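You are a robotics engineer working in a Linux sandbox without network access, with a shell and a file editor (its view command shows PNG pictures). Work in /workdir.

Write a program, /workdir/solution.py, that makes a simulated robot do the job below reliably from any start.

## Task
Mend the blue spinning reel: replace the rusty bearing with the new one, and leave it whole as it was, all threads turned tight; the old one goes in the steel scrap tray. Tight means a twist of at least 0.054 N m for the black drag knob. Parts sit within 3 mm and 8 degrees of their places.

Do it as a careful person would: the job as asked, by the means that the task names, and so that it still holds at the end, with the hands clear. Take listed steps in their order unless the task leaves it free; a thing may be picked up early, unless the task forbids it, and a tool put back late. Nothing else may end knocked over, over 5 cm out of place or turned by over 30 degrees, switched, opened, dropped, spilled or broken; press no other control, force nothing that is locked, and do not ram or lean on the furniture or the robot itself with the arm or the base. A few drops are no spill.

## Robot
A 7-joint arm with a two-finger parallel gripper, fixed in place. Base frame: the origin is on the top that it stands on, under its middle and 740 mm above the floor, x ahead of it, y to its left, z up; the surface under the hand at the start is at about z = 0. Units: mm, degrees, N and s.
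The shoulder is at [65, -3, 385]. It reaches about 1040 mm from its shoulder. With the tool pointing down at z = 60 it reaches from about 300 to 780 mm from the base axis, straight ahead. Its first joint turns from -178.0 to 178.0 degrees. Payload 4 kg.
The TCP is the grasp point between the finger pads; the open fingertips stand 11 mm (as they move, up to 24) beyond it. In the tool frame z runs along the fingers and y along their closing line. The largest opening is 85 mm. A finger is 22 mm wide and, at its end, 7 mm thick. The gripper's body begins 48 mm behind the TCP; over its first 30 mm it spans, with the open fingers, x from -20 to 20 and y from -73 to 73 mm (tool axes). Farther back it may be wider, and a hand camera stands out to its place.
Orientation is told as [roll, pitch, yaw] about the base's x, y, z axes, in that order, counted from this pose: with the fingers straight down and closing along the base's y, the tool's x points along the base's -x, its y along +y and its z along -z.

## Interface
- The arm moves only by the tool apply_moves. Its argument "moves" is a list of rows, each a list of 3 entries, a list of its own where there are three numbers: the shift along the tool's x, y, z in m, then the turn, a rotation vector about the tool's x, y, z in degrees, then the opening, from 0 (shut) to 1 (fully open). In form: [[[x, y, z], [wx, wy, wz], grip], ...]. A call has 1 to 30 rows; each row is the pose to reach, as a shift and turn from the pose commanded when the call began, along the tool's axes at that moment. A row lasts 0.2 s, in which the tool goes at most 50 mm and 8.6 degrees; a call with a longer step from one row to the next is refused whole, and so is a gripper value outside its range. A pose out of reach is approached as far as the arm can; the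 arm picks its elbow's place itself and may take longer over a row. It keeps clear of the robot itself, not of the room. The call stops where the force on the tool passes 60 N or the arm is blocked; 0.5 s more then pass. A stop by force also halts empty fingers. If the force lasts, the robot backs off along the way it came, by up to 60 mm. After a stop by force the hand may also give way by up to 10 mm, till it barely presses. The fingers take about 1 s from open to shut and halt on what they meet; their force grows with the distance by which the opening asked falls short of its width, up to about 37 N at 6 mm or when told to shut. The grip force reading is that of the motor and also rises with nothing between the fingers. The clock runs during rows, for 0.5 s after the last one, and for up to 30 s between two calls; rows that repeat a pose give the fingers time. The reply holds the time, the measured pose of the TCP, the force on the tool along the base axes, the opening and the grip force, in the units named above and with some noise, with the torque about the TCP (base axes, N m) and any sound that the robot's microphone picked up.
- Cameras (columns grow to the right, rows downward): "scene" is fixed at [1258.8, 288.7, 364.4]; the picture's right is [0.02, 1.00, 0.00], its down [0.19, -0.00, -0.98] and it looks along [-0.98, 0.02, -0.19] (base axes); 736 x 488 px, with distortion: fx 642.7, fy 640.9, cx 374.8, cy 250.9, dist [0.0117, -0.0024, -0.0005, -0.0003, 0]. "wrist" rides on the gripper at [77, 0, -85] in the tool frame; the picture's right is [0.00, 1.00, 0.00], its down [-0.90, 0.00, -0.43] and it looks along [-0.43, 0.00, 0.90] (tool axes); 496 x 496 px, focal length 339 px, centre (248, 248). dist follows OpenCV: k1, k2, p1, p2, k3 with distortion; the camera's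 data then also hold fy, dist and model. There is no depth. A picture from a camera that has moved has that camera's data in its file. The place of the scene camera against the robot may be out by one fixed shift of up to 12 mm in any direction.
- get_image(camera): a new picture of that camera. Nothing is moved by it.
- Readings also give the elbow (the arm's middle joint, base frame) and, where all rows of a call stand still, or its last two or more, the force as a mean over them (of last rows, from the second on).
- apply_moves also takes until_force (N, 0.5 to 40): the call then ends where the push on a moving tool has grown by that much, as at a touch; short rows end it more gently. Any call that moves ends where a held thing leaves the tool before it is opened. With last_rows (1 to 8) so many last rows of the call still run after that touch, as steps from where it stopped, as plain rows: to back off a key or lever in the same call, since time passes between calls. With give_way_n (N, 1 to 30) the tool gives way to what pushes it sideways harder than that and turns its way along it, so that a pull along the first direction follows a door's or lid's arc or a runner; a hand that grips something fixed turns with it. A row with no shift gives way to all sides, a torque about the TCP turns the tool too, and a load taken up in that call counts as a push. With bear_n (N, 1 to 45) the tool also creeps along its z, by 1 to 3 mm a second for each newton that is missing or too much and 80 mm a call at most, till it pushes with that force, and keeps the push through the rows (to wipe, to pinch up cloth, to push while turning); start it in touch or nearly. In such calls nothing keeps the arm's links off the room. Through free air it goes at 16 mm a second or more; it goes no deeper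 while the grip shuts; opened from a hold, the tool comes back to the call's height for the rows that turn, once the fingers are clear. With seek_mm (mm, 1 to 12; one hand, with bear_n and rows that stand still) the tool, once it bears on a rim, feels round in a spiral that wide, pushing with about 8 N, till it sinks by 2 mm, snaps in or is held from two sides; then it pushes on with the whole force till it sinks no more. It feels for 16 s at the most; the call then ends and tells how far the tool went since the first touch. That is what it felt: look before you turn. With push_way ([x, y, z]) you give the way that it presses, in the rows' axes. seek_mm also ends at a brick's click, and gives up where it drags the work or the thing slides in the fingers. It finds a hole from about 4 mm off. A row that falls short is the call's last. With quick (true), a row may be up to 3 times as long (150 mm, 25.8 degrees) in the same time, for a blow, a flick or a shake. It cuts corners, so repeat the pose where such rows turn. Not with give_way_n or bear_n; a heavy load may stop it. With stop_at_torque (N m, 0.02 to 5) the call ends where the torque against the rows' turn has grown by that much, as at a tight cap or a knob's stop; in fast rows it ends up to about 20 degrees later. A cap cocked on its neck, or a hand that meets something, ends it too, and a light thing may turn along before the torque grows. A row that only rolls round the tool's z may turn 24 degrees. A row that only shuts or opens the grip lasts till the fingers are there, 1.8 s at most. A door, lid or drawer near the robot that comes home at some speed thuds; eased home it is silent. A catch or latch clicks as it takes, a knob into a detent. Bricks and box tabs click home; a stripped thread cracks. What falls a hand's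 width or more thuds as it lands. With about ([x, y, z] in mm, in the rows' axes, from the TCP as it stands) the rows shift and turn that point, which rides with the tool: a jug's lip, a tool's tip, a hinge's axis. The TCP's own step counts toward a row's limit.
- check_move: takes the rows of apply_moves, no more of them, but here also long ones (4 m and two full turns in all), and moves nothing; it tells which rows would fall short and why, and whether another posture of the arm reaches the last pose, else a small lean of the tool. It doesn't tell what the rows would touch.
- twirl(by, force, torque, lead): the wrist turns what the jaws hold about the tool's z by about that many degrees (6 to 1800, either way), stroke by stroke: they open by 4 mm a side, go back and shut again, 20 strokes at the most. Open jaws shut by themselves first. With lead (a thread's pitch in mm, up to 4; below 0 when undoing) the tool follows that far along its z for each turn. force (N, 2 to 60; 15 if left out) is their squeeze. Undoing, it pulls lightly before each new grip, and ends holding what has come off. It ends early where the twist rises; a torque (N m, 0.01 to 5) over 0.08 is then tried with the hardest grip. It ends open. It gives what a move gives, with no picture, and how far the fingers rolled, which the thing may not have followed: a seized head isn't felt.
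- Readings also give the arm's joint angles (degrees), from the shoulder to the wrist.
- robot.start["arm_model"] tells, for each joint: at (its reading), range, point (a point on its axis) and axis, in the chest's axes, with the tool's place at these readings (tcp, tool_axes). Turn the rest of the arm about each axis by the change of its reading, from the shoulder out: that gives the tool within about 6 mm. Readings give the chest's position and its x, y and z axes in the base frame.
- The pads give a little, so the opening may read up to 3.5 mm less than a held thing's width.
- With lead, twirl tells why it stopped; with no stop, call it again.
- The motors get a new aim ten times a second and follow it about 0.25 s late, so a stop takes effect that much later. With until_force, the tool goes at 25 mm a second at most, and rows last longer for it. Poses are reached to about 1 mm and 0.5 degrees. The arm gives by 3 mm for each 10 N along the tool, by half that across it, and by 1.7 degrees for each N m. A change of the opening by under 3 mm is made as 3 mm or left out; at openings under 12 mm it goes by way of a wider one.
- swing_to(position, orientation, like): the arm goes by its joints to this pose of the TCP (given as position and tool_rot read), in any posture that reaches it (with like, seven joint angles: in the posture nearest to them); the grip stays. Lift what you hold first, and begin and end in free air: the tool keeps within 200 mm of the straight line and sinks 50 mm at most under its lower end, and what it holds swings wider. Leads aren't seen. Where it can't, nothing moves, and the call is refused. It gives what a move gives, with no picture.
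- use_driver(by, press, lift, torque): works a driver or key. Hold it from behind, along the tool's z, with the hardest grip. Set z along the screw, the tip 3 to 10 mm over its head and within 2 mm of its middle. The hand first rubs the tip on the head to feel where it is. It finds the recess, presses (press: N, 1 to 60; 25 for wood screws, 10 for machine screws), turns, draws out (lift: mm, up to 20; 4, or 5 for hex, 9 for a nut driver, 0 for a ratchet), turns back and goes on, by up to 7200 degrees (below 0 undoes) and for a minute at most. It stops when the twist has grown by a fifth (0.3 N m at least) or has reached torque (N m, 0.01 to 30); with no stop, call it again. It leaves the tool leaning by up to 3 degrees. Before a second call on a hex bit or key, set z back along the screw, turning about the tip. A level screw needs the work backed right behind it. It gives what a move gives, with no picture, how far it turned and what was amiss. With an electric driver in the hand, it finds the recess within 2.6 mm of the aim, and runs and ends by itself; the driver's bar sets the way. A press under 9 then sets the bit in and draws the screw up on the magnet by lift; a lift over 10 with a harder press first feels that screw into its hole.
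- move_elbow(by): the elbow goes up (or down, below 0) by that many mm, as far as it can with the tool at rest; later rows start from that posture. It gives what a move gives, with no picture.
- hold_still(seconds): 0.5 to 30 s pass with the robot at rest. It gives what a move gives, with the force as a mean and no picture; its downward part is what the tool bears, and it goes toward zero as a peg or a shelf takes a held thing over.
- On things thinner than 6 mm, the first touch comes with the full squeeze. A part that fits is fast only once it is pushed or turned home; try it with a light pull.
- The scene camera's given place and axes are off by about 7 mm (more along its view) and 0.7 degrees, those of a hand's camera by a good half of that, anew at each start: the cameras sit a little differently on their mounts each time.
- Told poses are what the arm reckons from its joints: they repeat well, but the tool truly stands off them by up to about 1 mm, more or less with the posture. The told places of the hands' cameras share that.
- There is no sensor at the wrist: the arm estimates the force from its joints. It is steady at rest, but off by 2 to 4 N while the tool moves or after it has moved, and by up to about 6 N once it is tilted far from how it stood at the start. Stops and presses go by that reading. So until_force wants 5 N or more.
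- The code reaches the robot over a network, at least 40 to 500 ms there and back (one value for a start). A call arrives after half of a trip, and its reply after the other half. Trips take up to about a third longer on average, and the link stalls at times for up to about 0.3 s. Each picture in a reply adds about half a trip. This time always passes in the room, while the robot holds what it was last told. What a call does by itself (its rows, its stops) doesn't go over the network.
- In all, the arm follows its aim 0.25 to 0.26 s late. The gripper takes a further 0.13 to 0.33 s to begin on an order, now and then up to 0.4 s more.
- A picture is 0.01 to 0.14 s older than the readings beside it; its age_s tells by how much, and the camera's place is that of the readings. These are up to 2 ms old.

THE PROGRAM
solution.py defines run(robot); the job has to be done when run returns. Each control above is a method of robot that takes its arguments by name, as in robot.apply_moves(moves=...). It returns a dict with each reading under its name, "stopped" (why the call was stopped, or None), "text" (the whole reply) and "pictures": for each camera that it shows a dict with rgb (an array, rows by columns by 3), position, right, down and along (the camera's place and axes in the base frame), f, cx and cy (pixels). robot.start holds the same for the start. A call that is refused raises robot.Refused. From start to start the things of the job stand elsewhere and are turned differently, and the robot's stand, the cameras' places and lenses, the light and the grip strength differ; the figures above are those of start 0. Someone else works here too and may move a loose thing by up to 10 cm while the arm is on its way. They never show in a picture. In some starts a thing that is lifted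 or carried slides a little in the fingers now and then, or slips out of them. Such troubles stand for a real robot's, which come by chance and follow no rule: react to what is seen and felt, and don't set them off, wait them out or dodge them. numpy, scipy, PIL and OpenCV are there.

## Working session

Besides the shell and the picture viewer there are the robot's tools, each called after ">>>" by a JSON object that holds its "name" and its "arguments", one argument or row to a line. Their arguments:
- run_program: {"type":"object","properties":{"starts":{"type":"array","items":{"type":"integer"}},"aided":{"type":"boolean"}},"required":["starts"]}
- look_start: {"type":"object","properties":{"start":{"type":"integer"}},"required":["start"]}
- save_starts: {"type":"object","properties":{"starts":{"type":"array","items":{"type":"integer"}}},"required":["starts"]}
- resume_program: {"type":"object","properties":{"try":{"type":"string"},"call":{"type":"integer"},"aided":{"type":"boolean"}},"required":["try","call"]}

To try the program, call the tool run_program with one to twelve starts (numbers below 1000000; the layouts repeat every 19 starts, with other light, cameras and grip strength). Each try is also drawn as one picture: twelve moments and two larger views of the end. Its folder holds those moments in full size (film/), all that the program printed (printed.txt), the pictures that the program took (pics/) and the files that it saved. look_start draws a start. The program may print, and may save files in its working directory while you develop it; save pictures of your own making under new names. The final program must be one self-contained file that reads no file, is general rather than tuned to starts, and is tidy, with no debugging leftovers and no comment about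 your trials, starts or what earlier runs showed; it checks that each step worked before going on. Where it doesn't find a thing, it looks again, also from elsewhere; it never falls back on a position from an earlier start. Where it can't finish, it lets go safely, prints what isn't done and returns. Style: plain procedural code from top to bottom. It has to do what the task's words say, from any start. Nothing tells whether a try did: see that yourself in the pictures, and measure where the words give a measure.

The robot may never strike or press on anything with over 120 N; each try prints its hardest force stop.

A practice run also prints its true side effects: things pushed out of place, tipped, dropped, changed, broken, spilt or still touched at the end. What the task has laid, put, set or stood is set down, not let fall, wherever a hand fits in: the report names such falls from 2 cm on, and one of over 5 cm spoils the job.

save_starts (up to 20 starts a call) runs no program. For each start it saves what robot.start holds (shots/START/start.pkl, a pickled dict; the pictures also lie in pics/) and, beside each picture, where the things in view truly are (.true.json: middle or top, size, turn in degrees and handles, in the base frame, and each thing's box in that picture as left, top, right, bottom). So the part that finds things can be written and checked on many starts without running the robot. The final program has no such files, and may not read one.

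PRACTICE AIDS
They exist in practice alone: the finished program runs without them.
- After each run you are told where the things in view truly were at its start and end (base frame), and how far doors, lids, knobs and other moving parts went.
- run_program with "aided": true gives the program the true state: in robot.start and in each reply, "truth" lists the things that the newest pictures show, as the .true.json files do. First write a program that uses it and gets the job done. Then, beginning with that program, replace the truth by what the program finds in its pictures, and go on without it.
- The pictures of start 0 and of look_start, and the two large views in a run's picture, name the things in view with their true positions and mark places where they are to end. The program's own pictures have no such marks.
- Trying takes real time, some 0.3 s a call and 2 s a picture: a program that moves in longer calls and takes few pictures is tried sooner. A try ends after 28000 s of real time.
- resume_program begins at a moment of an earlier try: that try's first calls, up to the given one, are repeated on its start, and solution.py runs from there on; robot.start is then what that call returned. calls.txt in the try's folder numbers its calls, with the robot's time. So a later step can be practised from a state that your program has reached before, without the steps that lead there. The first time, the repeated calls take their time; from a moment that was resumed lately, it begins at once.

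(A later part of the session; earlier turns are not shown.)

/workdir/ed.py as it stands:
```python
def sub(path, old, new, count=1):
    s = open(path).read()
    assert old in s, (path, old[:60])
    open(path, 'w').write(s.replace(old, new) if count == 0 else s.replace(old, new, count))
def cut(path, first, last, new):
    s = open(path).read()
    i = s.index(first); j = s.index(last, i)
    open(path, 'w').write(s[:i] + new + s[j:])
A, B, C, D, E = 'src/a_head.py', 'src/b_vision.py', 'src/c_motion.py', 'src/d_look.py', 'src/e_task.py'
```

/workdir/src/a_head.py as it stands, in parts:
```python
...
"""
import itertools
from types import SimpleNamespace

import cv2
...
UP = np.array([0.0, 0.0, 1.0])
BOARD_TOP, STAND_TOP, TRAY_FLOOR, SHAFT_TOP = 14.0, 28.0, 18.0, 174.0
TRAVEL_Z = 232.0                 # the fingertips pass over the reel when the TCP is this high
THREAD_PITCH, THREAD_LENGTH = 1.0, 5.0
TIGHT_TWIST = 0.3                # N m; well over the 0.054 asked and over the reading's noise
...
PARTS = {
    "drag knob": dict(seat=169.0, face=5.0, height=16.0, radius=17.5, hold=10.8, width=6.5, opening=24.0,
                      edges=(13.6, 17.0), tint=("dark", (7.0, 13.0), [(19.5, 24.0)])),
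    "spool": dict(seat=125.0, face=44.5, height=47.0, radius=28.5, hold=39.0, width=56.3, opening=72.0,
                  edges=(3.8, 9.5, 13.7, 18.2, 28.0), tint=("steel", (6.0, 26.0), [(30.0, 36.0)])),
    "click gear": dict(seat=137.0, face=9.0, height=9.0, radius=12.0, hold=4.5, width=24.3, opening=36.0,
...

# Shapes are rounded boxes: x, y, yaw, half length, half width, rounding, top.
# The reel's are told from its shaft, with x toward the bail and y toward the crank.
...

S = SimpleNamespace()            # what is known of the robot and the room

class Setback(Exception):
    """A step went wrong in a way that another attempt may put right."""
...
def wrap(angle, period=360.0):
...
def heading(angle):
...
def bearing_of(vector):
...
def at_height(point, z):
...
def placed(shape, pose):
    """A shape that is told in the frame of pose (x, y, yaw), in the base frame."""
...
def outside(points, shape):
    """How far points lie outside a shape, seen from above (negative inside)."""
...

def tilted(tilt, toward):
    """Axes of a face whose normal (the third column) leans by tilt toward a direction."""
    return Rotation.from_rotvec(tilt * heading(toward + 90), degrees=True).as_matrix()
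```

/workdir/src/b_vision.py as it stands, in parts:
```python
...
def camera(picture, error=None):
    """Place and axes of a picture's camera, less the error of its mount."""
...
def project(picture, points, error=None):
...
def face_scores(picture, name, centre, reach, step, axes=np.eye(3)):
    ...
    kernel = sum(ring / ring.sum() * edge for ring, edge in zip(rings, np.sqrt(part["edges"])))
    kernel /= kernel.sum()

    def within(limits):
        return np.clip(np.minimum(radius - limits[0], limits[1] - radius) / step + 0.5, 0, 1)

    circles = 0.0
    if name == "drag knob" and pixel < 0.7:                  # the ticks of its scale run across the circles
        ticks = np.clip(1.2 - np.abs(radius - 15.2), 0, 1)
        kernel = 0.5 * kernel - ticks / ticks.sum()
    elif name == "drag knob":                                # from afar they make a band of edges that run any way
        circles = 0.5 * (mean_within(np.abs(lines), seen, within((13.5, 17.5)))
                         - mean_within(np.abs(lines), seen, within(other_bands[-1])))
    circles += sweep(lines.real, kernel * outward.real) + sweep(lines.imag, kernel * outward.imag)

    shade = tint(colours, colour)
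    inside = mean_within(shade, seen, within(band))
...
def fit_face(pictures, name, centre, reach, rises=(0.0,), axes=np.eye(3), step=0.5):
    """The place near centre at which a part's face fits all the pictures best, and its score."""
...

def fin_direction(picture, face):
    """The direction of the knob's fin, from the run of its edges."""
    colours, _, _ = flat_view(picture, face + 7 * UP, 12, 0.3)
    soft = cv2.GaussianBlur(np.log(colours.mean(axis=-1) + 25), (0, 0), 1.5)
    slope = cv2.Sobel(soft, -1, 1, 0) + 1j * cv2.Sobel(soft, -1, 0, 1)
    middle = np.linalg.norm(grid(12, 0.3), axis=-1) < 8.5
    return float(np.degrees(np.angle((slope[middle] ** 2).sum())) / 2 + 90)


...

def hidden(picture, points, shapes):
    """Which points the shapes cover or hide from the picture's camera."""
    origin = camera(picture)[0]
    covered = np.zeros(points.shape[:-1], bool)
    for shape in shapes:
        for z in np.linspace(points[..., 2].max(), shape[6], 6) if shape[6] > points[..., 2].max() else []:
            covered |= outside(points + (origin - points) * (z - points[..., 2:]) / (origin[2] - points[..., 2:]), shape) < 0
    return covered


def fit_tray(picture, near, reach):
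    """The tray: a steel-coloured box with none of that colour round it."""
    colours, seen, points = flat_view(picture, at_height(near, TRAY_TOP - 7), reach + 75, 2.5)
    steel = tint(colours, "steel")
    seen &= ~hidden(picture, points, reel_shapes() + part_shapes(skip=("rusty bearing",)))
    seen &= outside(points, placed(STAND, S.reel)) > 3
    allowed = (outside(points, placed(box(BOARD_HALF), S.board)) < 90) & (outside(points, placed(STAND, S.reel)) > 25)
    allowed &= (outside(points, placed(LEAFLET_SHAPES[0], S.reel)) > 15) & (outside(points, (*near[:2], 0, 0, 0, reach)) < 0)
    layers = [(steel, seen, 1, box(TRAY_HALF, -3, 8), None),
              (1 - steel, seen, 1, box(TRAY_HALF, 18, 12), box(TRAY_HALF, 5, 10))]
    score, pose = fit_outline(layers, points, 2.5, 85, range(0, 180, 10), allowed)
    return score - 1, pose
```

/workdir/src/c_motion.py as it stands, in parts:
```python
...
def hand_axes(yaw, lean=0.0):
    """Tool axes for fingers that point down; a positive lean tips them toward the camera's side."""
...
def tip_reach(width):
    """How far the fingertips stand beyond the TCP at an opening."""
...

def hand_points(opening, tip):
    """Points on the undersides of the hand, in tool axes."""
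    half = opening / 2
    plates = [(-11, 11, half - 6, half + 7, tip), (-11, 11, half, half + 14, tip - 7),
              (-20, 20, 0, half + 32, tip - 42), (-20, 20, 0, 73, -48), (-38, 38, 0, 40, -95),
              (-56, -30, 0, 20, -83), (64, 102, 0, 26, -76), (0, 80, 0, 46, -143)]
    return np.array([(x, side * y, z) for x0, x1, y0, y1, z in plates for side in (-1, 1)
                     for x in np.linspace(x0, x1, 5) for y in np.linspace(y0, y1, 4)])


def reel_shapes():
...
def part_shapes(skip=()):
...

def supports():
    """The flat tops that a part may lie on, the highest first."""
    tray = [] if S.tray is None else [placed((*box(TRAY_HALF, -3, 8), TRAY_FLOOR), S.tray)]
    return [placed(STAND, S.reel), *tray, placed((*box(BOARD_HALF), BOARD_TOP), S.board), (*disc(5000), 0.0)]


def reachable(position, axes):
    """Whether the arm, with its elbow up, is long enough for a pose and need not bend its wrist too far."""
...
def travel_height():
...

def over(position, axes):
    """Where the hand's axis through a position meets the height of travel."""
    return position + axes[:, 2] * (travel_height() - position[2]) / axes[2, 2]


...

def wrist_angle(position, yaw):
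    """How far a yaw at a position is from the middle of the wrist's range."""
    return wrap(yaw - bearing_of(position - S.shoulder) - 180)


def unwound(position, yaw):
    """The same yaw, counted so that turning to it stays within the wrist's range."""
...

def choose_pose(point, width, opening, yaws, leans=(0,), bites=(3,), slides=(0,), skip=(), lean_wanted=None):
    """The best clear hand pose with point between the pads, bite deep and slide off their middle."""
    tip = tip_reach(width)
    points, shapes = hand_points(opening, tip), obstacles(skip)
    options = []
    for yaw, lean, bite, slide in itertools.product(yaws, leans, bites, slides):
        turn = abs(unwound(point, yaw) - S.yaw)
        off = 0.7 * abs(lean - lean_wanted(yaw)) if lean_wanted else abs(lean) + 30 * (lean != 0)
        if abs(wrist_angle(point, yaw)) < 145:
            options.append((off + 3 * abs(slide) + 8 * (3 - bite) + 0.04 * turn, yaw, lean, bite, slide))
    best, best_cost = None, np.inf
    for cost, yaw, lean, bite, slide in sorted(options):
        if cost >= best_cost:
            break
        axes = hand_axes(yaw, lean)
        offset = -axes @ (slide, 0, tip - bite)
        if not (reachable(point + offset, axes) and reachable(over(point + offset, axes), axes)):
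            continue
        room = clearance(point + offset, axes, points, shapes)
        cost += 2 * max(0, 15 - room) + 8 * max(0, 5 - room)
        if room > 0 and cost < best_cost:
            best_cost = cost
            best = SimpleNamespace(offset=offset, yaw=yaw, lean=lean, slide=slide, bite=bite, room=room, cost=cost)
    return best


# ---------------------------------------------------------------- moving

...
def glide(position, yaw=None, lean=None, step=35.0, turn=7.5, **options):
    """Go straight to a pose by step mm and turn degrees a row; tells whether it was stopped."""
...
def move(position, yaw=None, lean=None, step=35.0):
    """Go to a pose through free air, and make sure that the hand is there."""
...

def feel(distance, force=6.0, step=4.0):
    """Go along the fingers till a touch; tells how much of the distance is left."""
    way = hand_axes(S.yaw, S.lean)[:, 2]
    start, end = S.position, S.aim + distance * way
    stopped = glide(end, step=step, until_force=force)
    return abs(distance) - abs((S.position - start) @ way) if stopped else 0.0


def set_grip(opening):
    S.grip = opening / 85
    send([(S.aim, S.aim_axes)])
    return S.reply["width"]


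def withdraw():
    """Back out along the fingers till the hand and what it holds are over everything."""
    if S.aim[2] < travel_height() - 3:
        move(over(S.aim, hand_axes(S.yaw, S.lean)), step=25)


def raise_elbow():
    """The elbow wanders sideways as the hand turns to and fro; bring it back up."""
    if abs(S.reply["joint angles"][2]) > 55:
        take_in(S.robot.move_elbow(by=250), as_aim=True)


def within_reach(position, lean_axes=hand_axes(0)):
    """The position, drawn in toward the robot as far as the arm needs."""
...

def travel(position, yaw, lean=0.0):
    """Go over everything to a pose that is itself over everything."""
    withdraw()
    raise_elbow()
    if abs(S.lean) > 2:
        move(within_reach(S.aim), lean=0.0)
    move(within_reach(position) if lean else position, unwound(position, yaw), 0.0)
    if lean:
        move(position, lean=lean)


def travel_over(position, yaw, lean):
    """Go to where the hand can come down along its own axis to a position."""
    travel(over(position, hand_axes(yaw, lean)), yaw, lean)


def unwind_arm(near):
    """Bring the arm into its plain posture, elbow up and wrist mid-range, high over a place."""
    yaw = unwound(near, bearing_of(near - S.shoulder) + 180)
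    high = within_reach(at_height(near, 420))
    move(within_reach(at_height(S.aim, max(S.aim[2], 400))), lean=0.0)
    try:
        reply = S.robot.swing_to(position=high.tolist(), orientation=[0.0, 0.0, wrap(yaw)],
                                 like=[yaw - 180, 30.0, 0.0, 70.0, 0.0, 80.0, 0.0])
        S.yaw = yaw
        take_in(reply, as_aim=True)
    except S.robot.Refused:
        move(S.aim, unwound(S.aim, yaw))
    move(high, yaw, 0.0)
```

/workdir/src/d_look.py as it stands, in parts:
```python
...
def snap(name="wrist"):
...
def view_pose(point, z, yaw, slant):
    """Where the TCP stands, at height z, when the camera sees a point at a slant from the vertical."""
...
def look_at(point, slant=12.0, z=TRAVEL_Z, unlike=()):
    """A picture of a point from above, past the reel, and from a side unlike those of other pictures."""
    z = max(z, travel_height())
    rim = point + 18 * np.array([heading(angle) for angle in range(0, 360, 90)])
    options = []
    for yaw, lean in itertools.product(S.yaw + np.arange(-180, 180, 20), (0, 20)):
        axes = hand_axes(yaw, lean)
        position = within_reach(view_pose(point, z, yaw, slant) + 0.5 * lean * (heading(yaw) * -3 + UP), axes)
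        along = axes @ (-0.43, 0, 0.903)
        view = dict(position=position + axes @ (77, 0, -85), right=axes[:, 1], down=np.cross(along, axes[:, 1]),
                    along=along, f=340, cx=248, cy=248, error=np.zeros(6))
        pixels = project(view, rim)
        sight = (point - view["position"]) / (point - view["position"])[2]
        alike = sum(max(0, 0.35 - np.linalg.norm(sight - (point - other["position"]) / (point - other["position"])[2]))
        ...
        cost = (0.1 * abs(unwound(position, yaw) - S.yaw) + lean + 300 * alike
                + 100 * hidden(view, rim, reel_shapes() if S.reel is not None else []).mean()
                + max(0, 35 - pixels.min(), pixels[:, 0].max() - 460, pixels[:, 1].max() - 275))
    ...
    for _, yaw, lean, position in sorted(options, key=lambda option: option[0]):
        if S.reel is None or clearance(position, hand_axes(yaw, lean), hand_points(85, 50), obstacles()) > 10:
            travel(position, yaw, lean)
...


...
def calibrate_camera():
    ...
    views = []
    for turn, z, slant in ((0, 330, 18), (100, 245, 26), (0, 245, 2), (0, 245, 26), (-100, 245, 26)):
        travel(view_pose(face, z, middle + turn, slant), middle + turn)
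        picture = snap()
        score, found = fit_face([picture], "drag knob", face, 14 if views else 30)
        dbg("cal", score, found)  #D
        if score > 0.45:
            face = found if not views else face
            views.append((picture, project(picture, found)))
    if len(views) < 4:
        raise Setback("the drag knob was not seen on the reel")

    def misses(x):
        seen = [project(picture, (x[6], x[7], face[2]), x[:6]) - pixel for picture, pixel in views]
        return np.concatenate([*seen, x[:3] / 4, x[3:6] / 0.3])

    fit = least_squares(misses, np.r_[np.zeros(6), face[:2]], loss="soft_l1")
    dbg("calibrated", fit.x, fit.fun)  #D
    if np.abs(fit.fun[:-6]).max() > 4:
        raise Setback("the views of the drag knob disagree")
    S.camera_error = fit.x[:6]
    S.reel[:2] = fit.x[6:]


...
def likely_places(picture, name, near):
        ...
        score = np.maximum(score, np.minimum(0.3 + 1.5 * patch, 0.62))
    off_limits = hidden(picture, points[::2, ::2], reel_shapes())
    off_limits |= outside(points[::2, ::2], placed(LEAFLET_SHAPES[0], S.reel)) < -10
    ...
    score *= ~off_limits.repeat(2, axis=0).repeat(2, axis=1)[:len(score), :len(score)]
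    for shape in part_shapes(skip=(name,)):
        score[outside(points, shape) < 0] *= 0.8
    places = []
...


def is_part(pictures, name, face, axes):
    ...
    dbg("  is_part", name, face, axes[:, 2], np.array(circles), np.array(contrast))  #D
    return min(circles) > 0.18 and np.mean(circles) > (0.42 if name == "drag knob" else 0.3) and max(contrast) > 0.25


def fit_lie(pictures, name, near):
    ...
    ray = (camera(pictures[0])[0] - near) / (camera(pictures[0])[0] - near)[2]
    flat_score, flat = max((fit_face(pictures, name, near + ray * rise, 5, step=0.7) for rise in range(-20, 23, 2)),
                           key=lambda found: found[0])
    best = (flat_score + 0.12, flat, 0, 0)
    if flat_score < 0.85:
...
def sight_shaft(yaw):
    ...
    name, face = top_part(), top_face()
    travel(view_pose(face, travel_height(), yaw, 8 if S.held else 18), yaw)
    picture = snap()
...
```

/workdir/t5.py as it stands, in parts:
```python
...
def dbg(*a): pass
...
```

View /workdir/m.png

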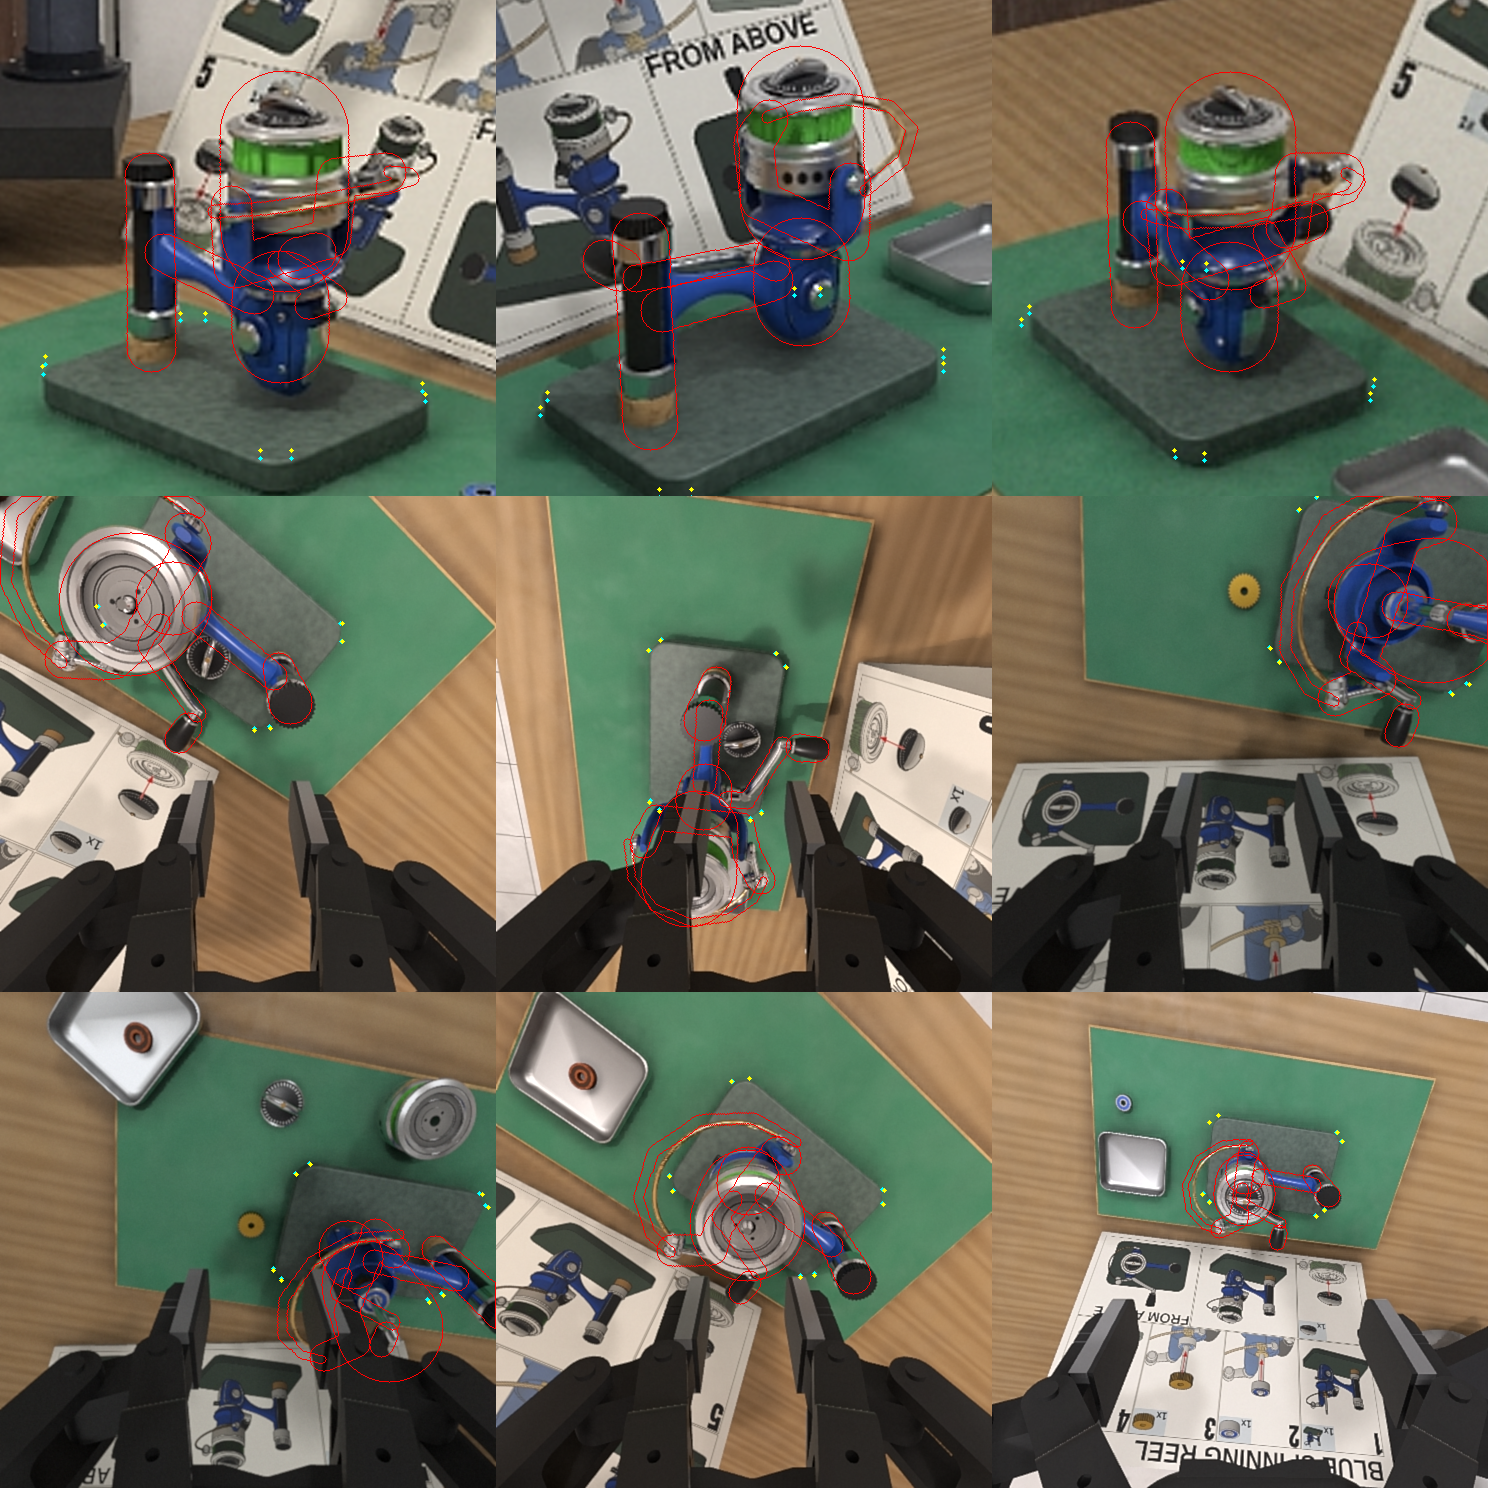

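```bash
cd /workdir && cp -r src src_v015 && python3 - <<'E'
from ed import *
# ---- head
sub(A,'''BOARD_TOP, STAND_TOP, TRAY_FLOOR, SHAFT_TOP = 14.0, 28.0, 18.0, 174.0''','''BOARD_TOP, STAND_TOP, TRAY_FLOOR, SHAFT_TOP = 14.0, 32.0, 18.0, 174.0''')
sub(A,'''THREAD_PITCH, THREAD_LENGTH = 1.0, 5.0''','''THREAD_PITCH, THREAD_LENGTH = 1.0, 4.925''')
sub(A,'''edges=(13.6, 17.0), tint''','''edges=(13.3, 16.7), tint''')
cut(A,'''# Shapes are rounded boxes''','''S = SimpleNamespace()''','''# The reel is told from its shaft, with x toward the bail and y toward the crank.
# Rods have a radius and corners: the post, leg, body, rotor, rotor arms, bail, crank and handle.
REEL_RODS = [(14, [(-95, 0, 32), (-95, 0, 126)]), (11, [(-85, 0, 86), (-20, 0, 78)]),
             (24, [(-2, 0, 58), (-2, 0, 80)]), (31, [(0, 0, 116), (0, 0, 162)]),
             (10, [(0, -37, 134), (0, -34, 104), (0, 34, 104), (0, 38, 134), (21, 51, 138)]),
             (4, [(0, -46, 134), (26, -41, 138), (45, -25, 142), (55, 2, 144), (50, 28, 143), (36, 46, 140)]),
             (7, [(-2, 20, 72), (-2, 38, 72), (-59, 60, 72)]), (11, [(-59, 74, 72), (-59, 88, 72)])]
# Shapes are rounded boxes: x, y, yaw, half length, half width, rounding, top.
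STAND = (-37, 0, 0, 77, 48, 10, STAND_TOP)
# The leaflet leans away from the board's edge on the side of the crank.
LEAFLET_SHAPES = [(0, 330 + 25 * i, 0, 340, 200, 0, min(55 * (i + 1), 270)) for i in range(5)]
BOARD_HALF, TRAY_HALF, TRAY_TOP = (220, 125), (45, 40), 34.0

''')
sub(A,'''def tilted(''','''def rods_as_balls(rods, pose):
    """Balls (x, y, z, radius) in the base frame that fill rods told in the frame of pose."""
    return np.array([(*placed((x, y, 0), pose)[:2], z, radius) for radius, corners in rods
                     for start, end in zip(corners, corners[1:])
                     for x, y, z in np.linspace(start, end, 2 + int(math.dist(start, end) / max(5, 0.6 * radius)))])


def gap_to(points, balls):
    """How far points lie from the nearest of some balls, seen from above."""
    return np.min([np.linalg.norm(points[..., :2] - ball[:2], axis=-1) - ball[3] for ball in balls], axis=0)


def tilted(''')
sub(A,'import itertools\n','import itertools\nimport math\n')
# ---- vision
sub(B,'np.abs(radius - 15.2)','np.abs(radius - 14.9)')
cut(B,'def hidden(','def fit_tray','''def hidden(picture, points, balls):
    """Which points the balls hide from the picture's camera, or nearly hide."""
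    origin = camera(picture)[0]
    rays = (points - origin) / np.linalg.norm(points - origin, axis=-1, keepdims=True)
    covered = np.zeros(points.shape[:-1], bool)
    for *centre, radius in balls:
        distance = np.linalg.norm(centre - origin)
        covered |= rays @ (centre - origin) > np.sqrt(max(distance ** 2 - (radius + 2) ** 2, 0))
    return covered


''')
sub(B,'''reel_shapes() + part_shapes(skip=("rusty bearing",)))''','''np.r_[reel_balls(), part_balls(skip=("rusty bearing",))])''')
sub(B,'''def fin_direction(''','''def fit_distance(pictures, name, near, reach, rises, step=0.5):
    """As fit_face, but tries places that lie higher or lower along the first picture's line of sight."""
    ray = (camera(pictures[0])[0] - near) / (camera(pictures[0])[0] - near)[2]
    return max((fit_face(pictures, name, near + ray * rise, reach, step=step) for rise in rises), key=lambda found: found[0])


def fin_direction(''')
# ---- motion
cut(C,'def hand_points(','def supports():','''def hand_boxes(opening, tip):
    """Boxes round the half of the hand on the side of the tool's y: the limits of x, y and z of each.

    They are the fingertip, finger, linkage, knuckles, body, plug, camera, its bracket and the wrist.
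    """
    half = opening / 2
    return np.array([(-11, 11, half, half + 7, tip - 7, tip), (-12, 12, half, half + 14, tip - 42, tip - 7),
                     (-20, 20, 0, half + 32, -48, tip - 42), (-20, 20, 0, 73, -95, -48), (-38, 38, 0, 40, -143, -90),
                     (-56, -30, 0, 20, -143, -83), (64, 102, 0, 26, -143, -76), (0, 80, 0, 46, -175, -143),
                     (-48, 48, 0, 48, -340, -143)]).reshape(-1, 3, 2)


def reel_balls():
    return np.zeros((0, 4)) if S.reel is None else rods_as_balls(REEL_RODS, S.reel)


def part_balls(skip=()):
    balls = [(*place + PARTS[name]["height"] / 2 * UP, np.hypot(PARTS[name]["radius"], PARTS[name]["height"] / 2))
             for name, place in S.places.items() if name not in skip]
    return np.reshape(balls + S.blocked, (-1, 4))


def tray_balls():
    if S.tray is None:
        return np.zeros((0, 4))
    corners = [(x * (TRAY_HALF[0] - 1), y * (TRAY_HALF[1] - 1)) for x, y in ((1, 1), (1, -1), (-1, -1), (-1, 1), (1, 1))]
    return rods_as_balls([(4, [(x, y, z) for x, y in corners]) for z in (TRAY_TOP - 10, TRAY_TOP + 1)], S.tray)


def obstacles(skip=()):
    return np.r_[reel_balls(), tray_balls(), part_balls(skip)]


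''')
cut(C,'def over(position','def wrist_angle','''def way_in(position, yaw, lean):
    """The two places by which the hand comes to a pose: upright over everything, and leaning behind the pose."""
    way = hand_axes(yaw, lean)[:, 2]
    entry = position - way * min(110, (position[2] - travel_height()) / way[2])
    return within_reach(at_height(entry, travel_height())), entry


def clearance(poses, boxes, balls):
    """The least distance of the hand from anything, in a list of poses (position, axes)."""
    corners = np.array([corner for limits in boxes for corner in itertools.product(*limits)])
    corners = np.r_[corners, corners * (1, -1, 1), corners * (1, 0, 1)]
    points = np.concatenate([position + corners @ axes.T for position, axes in poses])
    least = 50.0
    for top in supports():
        low = points[:, 2] < top[6] + 0.7
        if low.any():
            least = min(least, outside(points[low], top).min() * 4)
    for shape in LEAFLET_SHAPES:
        least = min(least, np.maximum(outside(points, placed(shape, S.reel)), points[:, 2] - shape[6]).min())
    for position, axes in poses:
        if least > 0:
            local = (balls[:, :3] - position) @ axes
            local[:, 1] = np.abs(local[:, 1])
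            apart = np.maximum(np.maximum(boxes[..., 0] - local[:, None], local[:, None] - boxes[..., 1]), 0)
            least = min(least, (np.linalg.norm(apart, axis=-1) - balls[:, 3:]).min())
    return least


''')
cut(C,'def choose_pose(','# ---------------------------------------------------------------- moving','''def between_pads(slant, depth=3.0):
    """Where a part's middle sits between pads that slant against it: how far off their middle, how deep.

    The pads' lowest corner is then depth under the part's middle, and nearly under it if they slant much.
    """
    angle = np.radians(abs(slant))
    behind = min(11.0, 2.4 / np.tan(2 * angle + 1e-6))
    return (np.sign(slant) * (behind * np.cos(angle) + depth * np.sin(angle) - 11),
            depth * np.cos(angle) - behind * np.sin(angle))


def choose_pose(point, width, opening, options, skip=()):
    """The best clear way to have a point between the pads; options are (cost, yaw, lean, slide, bite)."""
    tip = tip_reach(width)
    boxes, balls = hand_boxes(opening, tip), obstacles(skip)
    options = [(cost + 0.04 * abs(unwound(point, yaw) - S.yaw), yaw, *rest) for cost, yaw, *rest in options
               if abs(wrist_angle(point, yaw)) < 145]
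    best, best_cost = None, np.inf
    for cost, yaw, lean, slide, bite in sorted(options):
        if cost >= best_cost:
            break
        axes = hand_axes(yaw, lean)
        offset = -axes @ (slide, 0, tip - bite)
        if not reachable(point + offset, axes) or clearance([(point + offset, axes)], boxes, balls) <= 0:
            continue
        top, entry = way_in(point + offset, yaw, lean)
        poses = [(position, axes) for position in np.linspace(point + offset, entry, 5)]
        poses += [(entry + share * (top - entry), hand_axes(yaw, (1 - share) * lean)) for share in (0.25, 0.5, 0.75, 1)]
        room = clearance(poses, boxes, balls)
        cost += 2 * max(0, 15 - room) + 8 * max(0, 5 - room)
        if room > 0 and cost < best_cost and all(reachable(*pose) for pose in poses):
            best_cost = cost
            best = SimpleNamespace(offset=offset, yaw=yaw, lean=lean, slide=slide, bite=bite, room=room, cost=cost)
    return best


''')
cut(C,'def feel(','def set_grip','''def feel(distance, force=6.0, step=4.0, way=None):
    """Go along the fingers, or another way, till a touch; tells how much of the distance is left."""
    way = hand_axes(S.yaw, S.lean)[:, 2] if way is None else way
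    start, end = S.position, S.aim + distance * way
    stopped = glide(end, step=step, until_force=force)
    return abs(distance) - abs((S.position - start) @ way) if stopped else 0.0


''')
cut(C,'def withdraw(','def raise_elbow','''def withdraw():
    """Back out the way the hand came in, till it and what it holds are over everything."""
    if S.entry is not None and S.aim[2] < S.entry[2] - 3:
        move(S.entry, step=25)
    S.entry = None
    if S.aim[2] < travel_height() - 3:
        move(within_reach(at_height(S.aim, travel_height())), lean=0.0, step=25)


''')
cut(C,'def travel(position','def unwind_arm','''def travel(position, yaw, lean=0.0):
    """Go over everything to a pose that is itself over everything."""
    withdraw()
    raise_elbow()
    if abs(S.lean) > 2:
        move(within_reach(S.aim), lean=0.0)
    if S.held:                                               # parts come to and from the shaft over the reel's open side
        near, far = sorted((at_height(end, 0) - at_height(S.reel, 0) for end in (S.aim, position)), key=np.linalg.norm)
        angle = wrap(bearing_of(far) - S.reel[2] + 45)
        if np.linalg.norm(near) < 30 < np.linalg.norm(far) and abs(angle) > 60:
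            move(at_height(S.reel, S.aim[2]) + 90 * heading(S.reel[2] - 45 + np.sign(angle) * 50))
    move(within_reach(position) if lean else position, unwound(position, yaw), 0.0)
    if lean:
        move(position, lean=lean)


def come_before(position, yaw, lean, distance, opening=None):
    """Bring the hand to where it has a distance left to go along its fingers to a pose."""
    top, entry = way_in(position, yaw, lean)
    travel(top, yaw)
    if opening:
        set_grip(opening)
    if lean or np.linalg.norm((top - entry)[:2]) > 3:
        move(entry, lean=lean, step=25)
        S.entry = entry
    move(position - distance * hand_axes(yaw, lean)[:, 2], step=25)


''')
# ---- looking
sub(D,'''reel_shapes() if S.reel is not None else []).mean()''','''reel).mean()''')
sub(D,'''    options = []
    for yaw, lean in itertools.product(S.yaw''','''    options, reel = [], reel_balls()
    for yaw, lean in itertools.product(S.yaw''')
sub(D,'''clearance(position, hand_axes(yaw, lean), hand_points(85, 50), obstacles()) > 10:''','''clearance([(position, hand_axes(yaw, lean))], hand_boxes(85, 28), reel) > 8:''')
cut(D,'''    for turn, z, slant in ((0, 330''','''    dbg("calibrated"''','''    for turn, z, slant in ((0, 330, 18), (100, 245, 26), (0, 245, 2), (0, 245, 26), (-100, 245, 26)):
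        travel(view_pose(face, z, middle + turn, slant), middle + turn)
        picture = snap()
        score, found = fit_distance([picture], "drag knob", face, 14 if views else 30, range(-18, 19) if views else [0])
        dbg("cal", score, found)  #D
        if score > 0.5:
            face = found if not views else face
            views.append((picture, found, 0.5 * bool(views)))
    if len(views) < 4:
        raise Setback("the drag knob was not seen on the reel")

    def misses(x):
        """How far each view's knob is from where it should be: in pixels, and by its size in distance."""
        true = at_height(x[6:], face[2])
        across = [project(picture, true, x[:6]) - project(picture, found) for picture, found, _ in views]
        along = [weight * (math.dist(camera(picture, x[:6])[0], true) - math.dist(camera(picture)[0], found))
                 for picture, found, weight in views]
        return np.concatenate([*across, along, x[:3] / 4, x[3:6] / 0.3])

    fit = least_squares(misses, np.r_[np.zeros(6), face[:2]], loss="soft_l1")
''')
sub(D,'''points[::2, ::2], reel_shapes())''','''points[::2, ::2], reel_balls())''')
sub(D,'''    for shape in part_shapes(skip=(name,)):
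        score[outside(points, shape) < 0] *= 0.8''','''    for ball in part_balls(skip=(name,)):
        score[gap_to(points, [ball]) < 0] *= 0.8''')
sub(D,'''    return min(circles) > 0.18 and np.mean(circles) > (0.42 if name == "drag knob" else 0.3) and max(contrast) > 0.25''',
'''    if name == "drag knob":                                  # its scale marks it even on the dark stand
        return min(circles) > 0.25 and np.mean(circles) > (0.42 if max(contrast) > 0.25 else 0.52)
    return min(circles) > 0.18 and np.mean(circles) > 0.3 and max(contrast) > 0.25''')
sub(D,'''    flat_score, flat = max((fit_face(pictures, name, near + ray * rise, 5, step=0.7) for rise in range(-20, 23, 2)),
                           key=lambda found: found[0])
''','''    flat_score, flat = fit_distance(pictures, name, near, 5, range(-20, 29, 2), 0.7)
''')
sub(D,'''    travel(view_pose(face, travel_height(), yaw, 8 if S.held else 18), yaw)''','''    travel(view_pose(face, TRAVEL_Z, yaw, 18), yaw)''')
E
grep -n "over(\|travel_over\|part_shapes\|reel_shapes\|choose_pose\|S.blocked" src/*.py; cat t5.py
```

```text
src/c_motion.py:32:    return np.reshape(balls + S.blocked, (-1, 4))
src/c_motion.py:117:def choose_pose(point, width, opening, options, skip=()):
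src/e_task.py:55:            pose = choose_pose(lie.face + (hold - part["face"]) * UP, width, opening, yaws, skip=(name,))
src/e_task.py:60:    pose = choose_pose(lie.face + (hold - part["face"]) * lie.axes[:, 2], width, opening,
src/e_task.py:83:    travel_over(lie.face + to_grip, grip.yaw, grip.lean)
src/e_task.py:111:    gaps = [(shape, 48 if held.name == "spool" or shape[6] > 50 else 30) for shape in tray + part_shapes() + S.blocked]
src/e_task.py:112:    gaps += [(shape, 14 if held.square else 60) for shape in reel_shapes()] + [(placed(STAND, S.reel), 14)]
src/e_task.py:122:        pose = choose_pose(spots[index] + part["hold"] * UP, part["width"], part["opening"], yaws)
src/e_task.py:128:            pose = choose_pose(point, held.width, held.width + 14, yaws, leans, (held.bite,), (held.slide,),
src/e_task.py:143:        travel_over(position + 30 * heading(pose.yaw) * (name == "spool"), pose.yaw, pose.lean)
src/e_task.py:152:            travel_over(position, pose.yaw, pose.lean)
src/e_task.py:159:        S.blocked.append((*spot[:2], 0, 0, 0, radius + 10, 60))
src/e_task.py:183:    travel_over(position, yaw, 0.0)
src/e_task.py:362:        pose = choose_pose(point, held.width, held.width + 11, S.yaw + np.arange(-180, 180, 15), range(-30, 31, 5),
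src/e_task.py:370:    travel_over(position, pose.yaw, pose.lean)
src/e_task.py:464:                S.tray_is_stale, S.blocked = False, []
import pickle, json, time, sys, glob
exec(''.join(open(f).read() for f in sorted(glob.glob('src/[a-e]_*.py'))))
def dbg(*a): pass
np.set_printoptions(suppress=True, precision=0, linewidth=160)
def setup(s):
    t = {}
    for c in ['scene', 'wrist']:
        for x in json.load(open(f'shots/{s}/pics/000_{c}.true.json'))['things']: t[x['name']] = x
    st = pickle.load(open(f'shots/{s}/start.pkl', 'rb'))
    model = st['arm_model']; joints = np.array(model['point']) + st['chest position']
    k = t['black drag knob']; reel = np.array([*k['centre'][:2], k['yaw']], float)
    T = t['scrap']
    S.__dict__.clear()
    S.__dict__.update(held=None, shoulder=at_height(joints[0], joints[1][2]), links=np.linalg.norm(np.diff([*joints[1::2], st["position"]], axis=0), axis=1), reel=reel, board=np.array(placed((-10, -15, 0), reel)),
        tray=np.array([*T['top'][:2], T['yaw']], float), blocked=[], places={}, parked_at={}, yaw=0., stack=[], rise=0)
    return t
def P(p): return None if p is None else 'y%d l%d s%d b%s r%.0f' % (wrap(p.yaw - S.reel[2]), p.lean, p.slide, p.bite, p.room)
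def uv(p): return '(%d,%d)' % ((p[:2] - S.reel[:2]) @ heading(S.reel[2])[:2], (p[:2] - S.reel[:2]) @ heading(S.reel[2] + 90)[:2])
def hold(name, **k):
    S.held = SimpleNamespace(name=name, width=PARTS[name]['width'], square=True, lean=0, slide=0, bite=3, hold=PARTS[name]['hold']); vars(S.held).update(k)
if __name__ == '__main__':
  for s in [int(a) for a in sys.argv[1:]] or range(19):
    t = setup(s); t0 = time.time(); b = t['new bearing']
    c = np.array(b['centre'], float); tilt = b['tilt']
    S.places['new bearing'] = c - 4.5 * UP
    out = ['%2d' % s, 'reach %d' % np.linalg.norm(S.reel[:2] - S.shoulder[:2]), 'wrist %d' % wrist_angle(at_height(S.reel, 0), working_yaw())]
    for name in ('drag knob', 'spool', 'click gear'):
        S.yaw = working_yaw() if name != 'drag knob' else turn_strokes()[1]
        hold(name); spot, pos, pose = free_spot(); S.places[name] = spot; S.parked_at[name] = pose.yaw
        out.append(name[-4:] + uv(spot) + P(pose))
    hold('rusty bearing'); poses = []
    for u, v in itertools.product((0, -12, 12), (0, -9, 9)):
        point = at_height(placed((u, v, 0), S.tray), TRAY_FLOOR + 7)
        pose = choose_pose(point, 20, 31, S.yaw + np.arange(-180, 180, 15), range(-30, 31, 5), lean_wanted=lambda yaw: 0)
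        if pose: poses.append((pose.cost + 0.3 * np.hypot(u, v), pose))
    out.append('tray' + uv(S.tray) + str(P(min(poses, key=lambda o: o[0])[1]) if poses else None))
    S.held = None
    toward = 0
    if tilt > 5:
        d = c[:2] - S.board[:2]; toward = min([S.board[2] + 90 * i for i in range(4)], key=lambda a: -(d @ heading(a)[:2] - BOARD_HALF[int(round((a - S.board[2]) / 90)) % 2]))
    ax = tilted(tilt if tilt > 5 else 0, toward)
    face = c + 4.5 * ax[:, 2]
    if tilt <= 5: face[2] = 23 if c[2] > 12 else 9
    lie = SimpleNamespace(face=face, tilt=tilt if tilt > 5 else 0, toward=toward, axes=ax)
    try:
        g = plan_grip('new bearing', lie); out.append('NEW' + uv(c) + 'z%d ' % c[2] + P(g) + (' sq' if g.square else ' NONSQ'))
        del S.places['new bearing']
        if not g.square:
            S.yaw = g.yaw; hold('new bearing', square=False, lean=g.lean - slope_along(lie, g.yaw), slide=g.slide, bite=g.bite)
            spot, pos, pose = free_spot(); out.append('-> ' + uv(spot) + P(pose) + ' held lean %d' % S.held.lean)
    except (Setback, GiveUp) as e: out.append('NEW' + uv(c) + repr(e))
    print(' | '.join(out), '%.1fs' % (time.time() - t0))
```

```bash
cd /workdir && ls && wc -l src/*.py && cat build.sh && cat src/a_head.py
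```

```text
S1.png
S2.png
W.png
body.py
build.sh
ed.py
lib0.py
lint.py
m.png
m1.png
m2.png
mont.py
pics
pl.py
runs
shots
solution.py
src
src_v015
start0
t1.py
t10.py
t11.py
t2.py
t3.py
t4.py
t5.py
t6.py
t7.py
t8.py
t9.py
vis0.py
  120 src/a_head.py
  221 src/b_vision.py
  286 src/c_motion.py
  272 src/d_look.py
   39 src/dev.py
  535 src/e_task.py
 1473 total
#!/bin/bash
cd /workdir
if [ "$1" = final ]; then cat src/[a-e]_*.py | grep -v '#D$' > solution.py; else cat src/[a-e]_*.py src/dev.py $2 > solution.py; fi
python3 -c "import ast;ast.parse(open('solution.py').read())"
"""Replace the rusty bearing of the blue spinning reel.

The drag knob, the spool and the click gear come off the shaft and are parked on the board,
the rusty bearing goes into the scrap tray, and the reel is built up again on the new bearing.
Lengths are in mm and angles in degrees, in the base frame unless a comment says otherwise.
"""
import itertools
import math
from types import SimpleNamespace

import cv2
import numpy as np
from scipy.optimize import least_squares
from scipy.spatial.transform import Rotation

UP = np.array([0.0, 0.0, 1.0])
BOARD_TOP, STAND_TOP, TRAY_FLOOR, SHAFT_TOP = 14.0, 32.0, 18.0, 174.0
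TRAVEL_Z = 232.0                 # the fingertips pass over the reel when the TCP is this high
THREAD_PITCH, THREAD_LENGTH = 1.0, 4.925
TIGHT_TWIST = 0.3                # N m; well over the 0.054 asked and over the reading's noise

# seat: height of the part's underside on the reel. face: height of its round pattern over its
# underside. hold: height at which it is gripped. width: what the jaws read when they hold it.
# edges: radii of the face's circles. tint: a colour, its band, and the bands that lack it.
BEARING = dict(seat=128.0, face=9.0, height=9.0, radius=10.0, hold=4.5, width=19.7, opening=32.0,
               edges=(3.2, 5.0, 8.0, 10.0))
PARTS = {
    "drag knob": dict(seat=169.0, face=5.0, height=16.0, radius=17.5, hold=10.8, width=6.5, opening=24.0,
                      edges=(13.3, 16.7), tint=("dark", (7.0, 13.0), [(19.5, 24.0)])),
    "spool": dict(seat=125.0, face=44.5, height=47.0, radius=28.5, hold=39.0, width=56.3, opening=72.0,
                  edges=(3.8, 9.5, 13.7, 18.2, 28.0), tint=("steel", (6.0, 26.0), [(30.0, 36.0)])),
    "click gear": dict(seat=137.0, face=9.0, height=9.0, radius=12.0, hold=4.5, width=24.3, opening=36.0,
                       edges=(3.3, 11.4), tint=("brass", (4.0, 11.0), [(0.0, 2.8), (12.5, 15.0)])),
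    "rusty bearing": dict(BEARING, tint=("rust", (3.5, 10.0), [(11.0, 14.0)])),
    "new bearing": dict(BEARING, tint=("blue", (5.2, 7.8), [(3.2, 4.8), (8.3, 10.0)])),
    "collar": dict(seat=128.0, face=0.0, radius=7.5, edges=(7.5,), tint=("brass", (3.5, 7.0), [(8.0, 11.0)])),
}

# The reel is told from its shaft, with x toward the bail and y toward the crank.
# Rods have a radius and corners: the post, leg, body, rotor, rotor arms, bail, crank and handle.
REEL_RODS = [(14, [(-95, 0, 32), (-95, 0, 126)]), (11, [(-85, 0, 86), (-20, 0, 78)]),
             (24, [(-2, 0, 58), (-2, 0, 80)]), (31, [(0, 0, 116), (0, 0, 162)]),
             (10, [(0, -37, 134), (0, -34, 104), (0, 34, 104), (0, 38, 134), (21, 51, 138)]),
             (4, [(0, -46, 134), (26, -41, 138), (45, -25, 142), (55, 2, 144), (50, 28, 143), (36, 46, 140)]),
             (7, [(-2, 20, 72), (-2, 38, 72), (-59, 60, 72)]), (11, [(-59, 74, 72), (-59, 88, 72)])]
# Shapes are rounded boxes: x, y, yaw, half length, half width, rounding, top.
STAND = (-37, 0, 0, 77, 48, 10, STAND_TOP)
# The leaflet leans away from the board's edge on the side of the crank.
LEAFLET_SHAPES = [(0, 330 + 25 * i, 0, 340, 200, 0, min(55 * (i + 1), 270)) for i in range(5)]
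BOARD_HALF, TRAY_HALF, TRAY_TOP = (220, 125), (45, 40), 34.0

S = SimpleNamespace()            # what is known of the robot and the room


class Setback(Exception):
    """A step went wrong in a way that another attempt may put right."""


class GiveUp(Exception):
    """The job cannot be finished."""


# ---------------------------------------------------------------- geometry

def wrap(angle, period=360.0):
    return (angle + period / 2) % period - period / 2


def heading(angle):
    return np.array([np.cos(np.radians(angle)), np.sin(np.radians(angle)), 0.0])


def bearing_of(vector):
    return float(np.degrees(np.arctan2(vector[1], vector[0])))


def at_height(point, z):
    return np.array([point[0], point[1], z], float)


def placed(shape, pose):
    """A shape that is told in the frame of pose (x, y, yaw), in the base frame."""
    x, y, _ = at_height(pose, 0) + shape[0] * heading(pose[2]) + shape[1] * heading(pose[2] + 90)
    return (x, y, shape[2] + pose[2], *shape[3:])


def outside(points, shape):
    """How far points lie outside a shape, seen from above (negative inside)."""
    offset = np.asarray(points)[..., :2] - shape[:2]
    along = np.abs(offset @ heading(shape[2])[:2]) - shape[3]
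    across = np.abs(offset @ heading(shape[2] + 90)[:2]) - shape[4]
    corner = np.hypot(np.maximum(along, 0), np.maximum(across, 0))
    return corner + np.minimum(np.maximum(along, across), 0) - shape[5]


def disc(radius):
    return (0, 0, 0, 0, 0, radius)


def box(half, grow=0.0, rounding=0.0):
    return (0, 0, 0, half[0] - rounding + grow, half[1] - rounding + grow, rounding)


def rods_as_balls(rods, pose):
    """Balls (x, y, z, radius) in the base frame that fill rods told in the frame of pose."""
    return np.array([(*placed((x, y, 0), pose)[:2], z, radius) for radius, corners in rods
                     for start, end in zip(corners, corners[1:])
                     for x, y, z in np.linspace(start, end, 2 + int(math.dist(start, end) / max(5, 0.6 * radius)))])


def gap_to(points, balls):
    """How far points lie from the nearest of some balls, seen from above."""
    return np.min([np.linalg.norm(points[..., :2] - ball[:2], axis=-1) - ball[3] for ball in balls], axis=0)


def tilted(tilt, toward):
    """Axes of a face whose normal (the third column) leans by tilt toward a direction."""
    return Rotation.from_rotvec(tilt * heading(toward + 90), degrees=True).as_matrix()
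```

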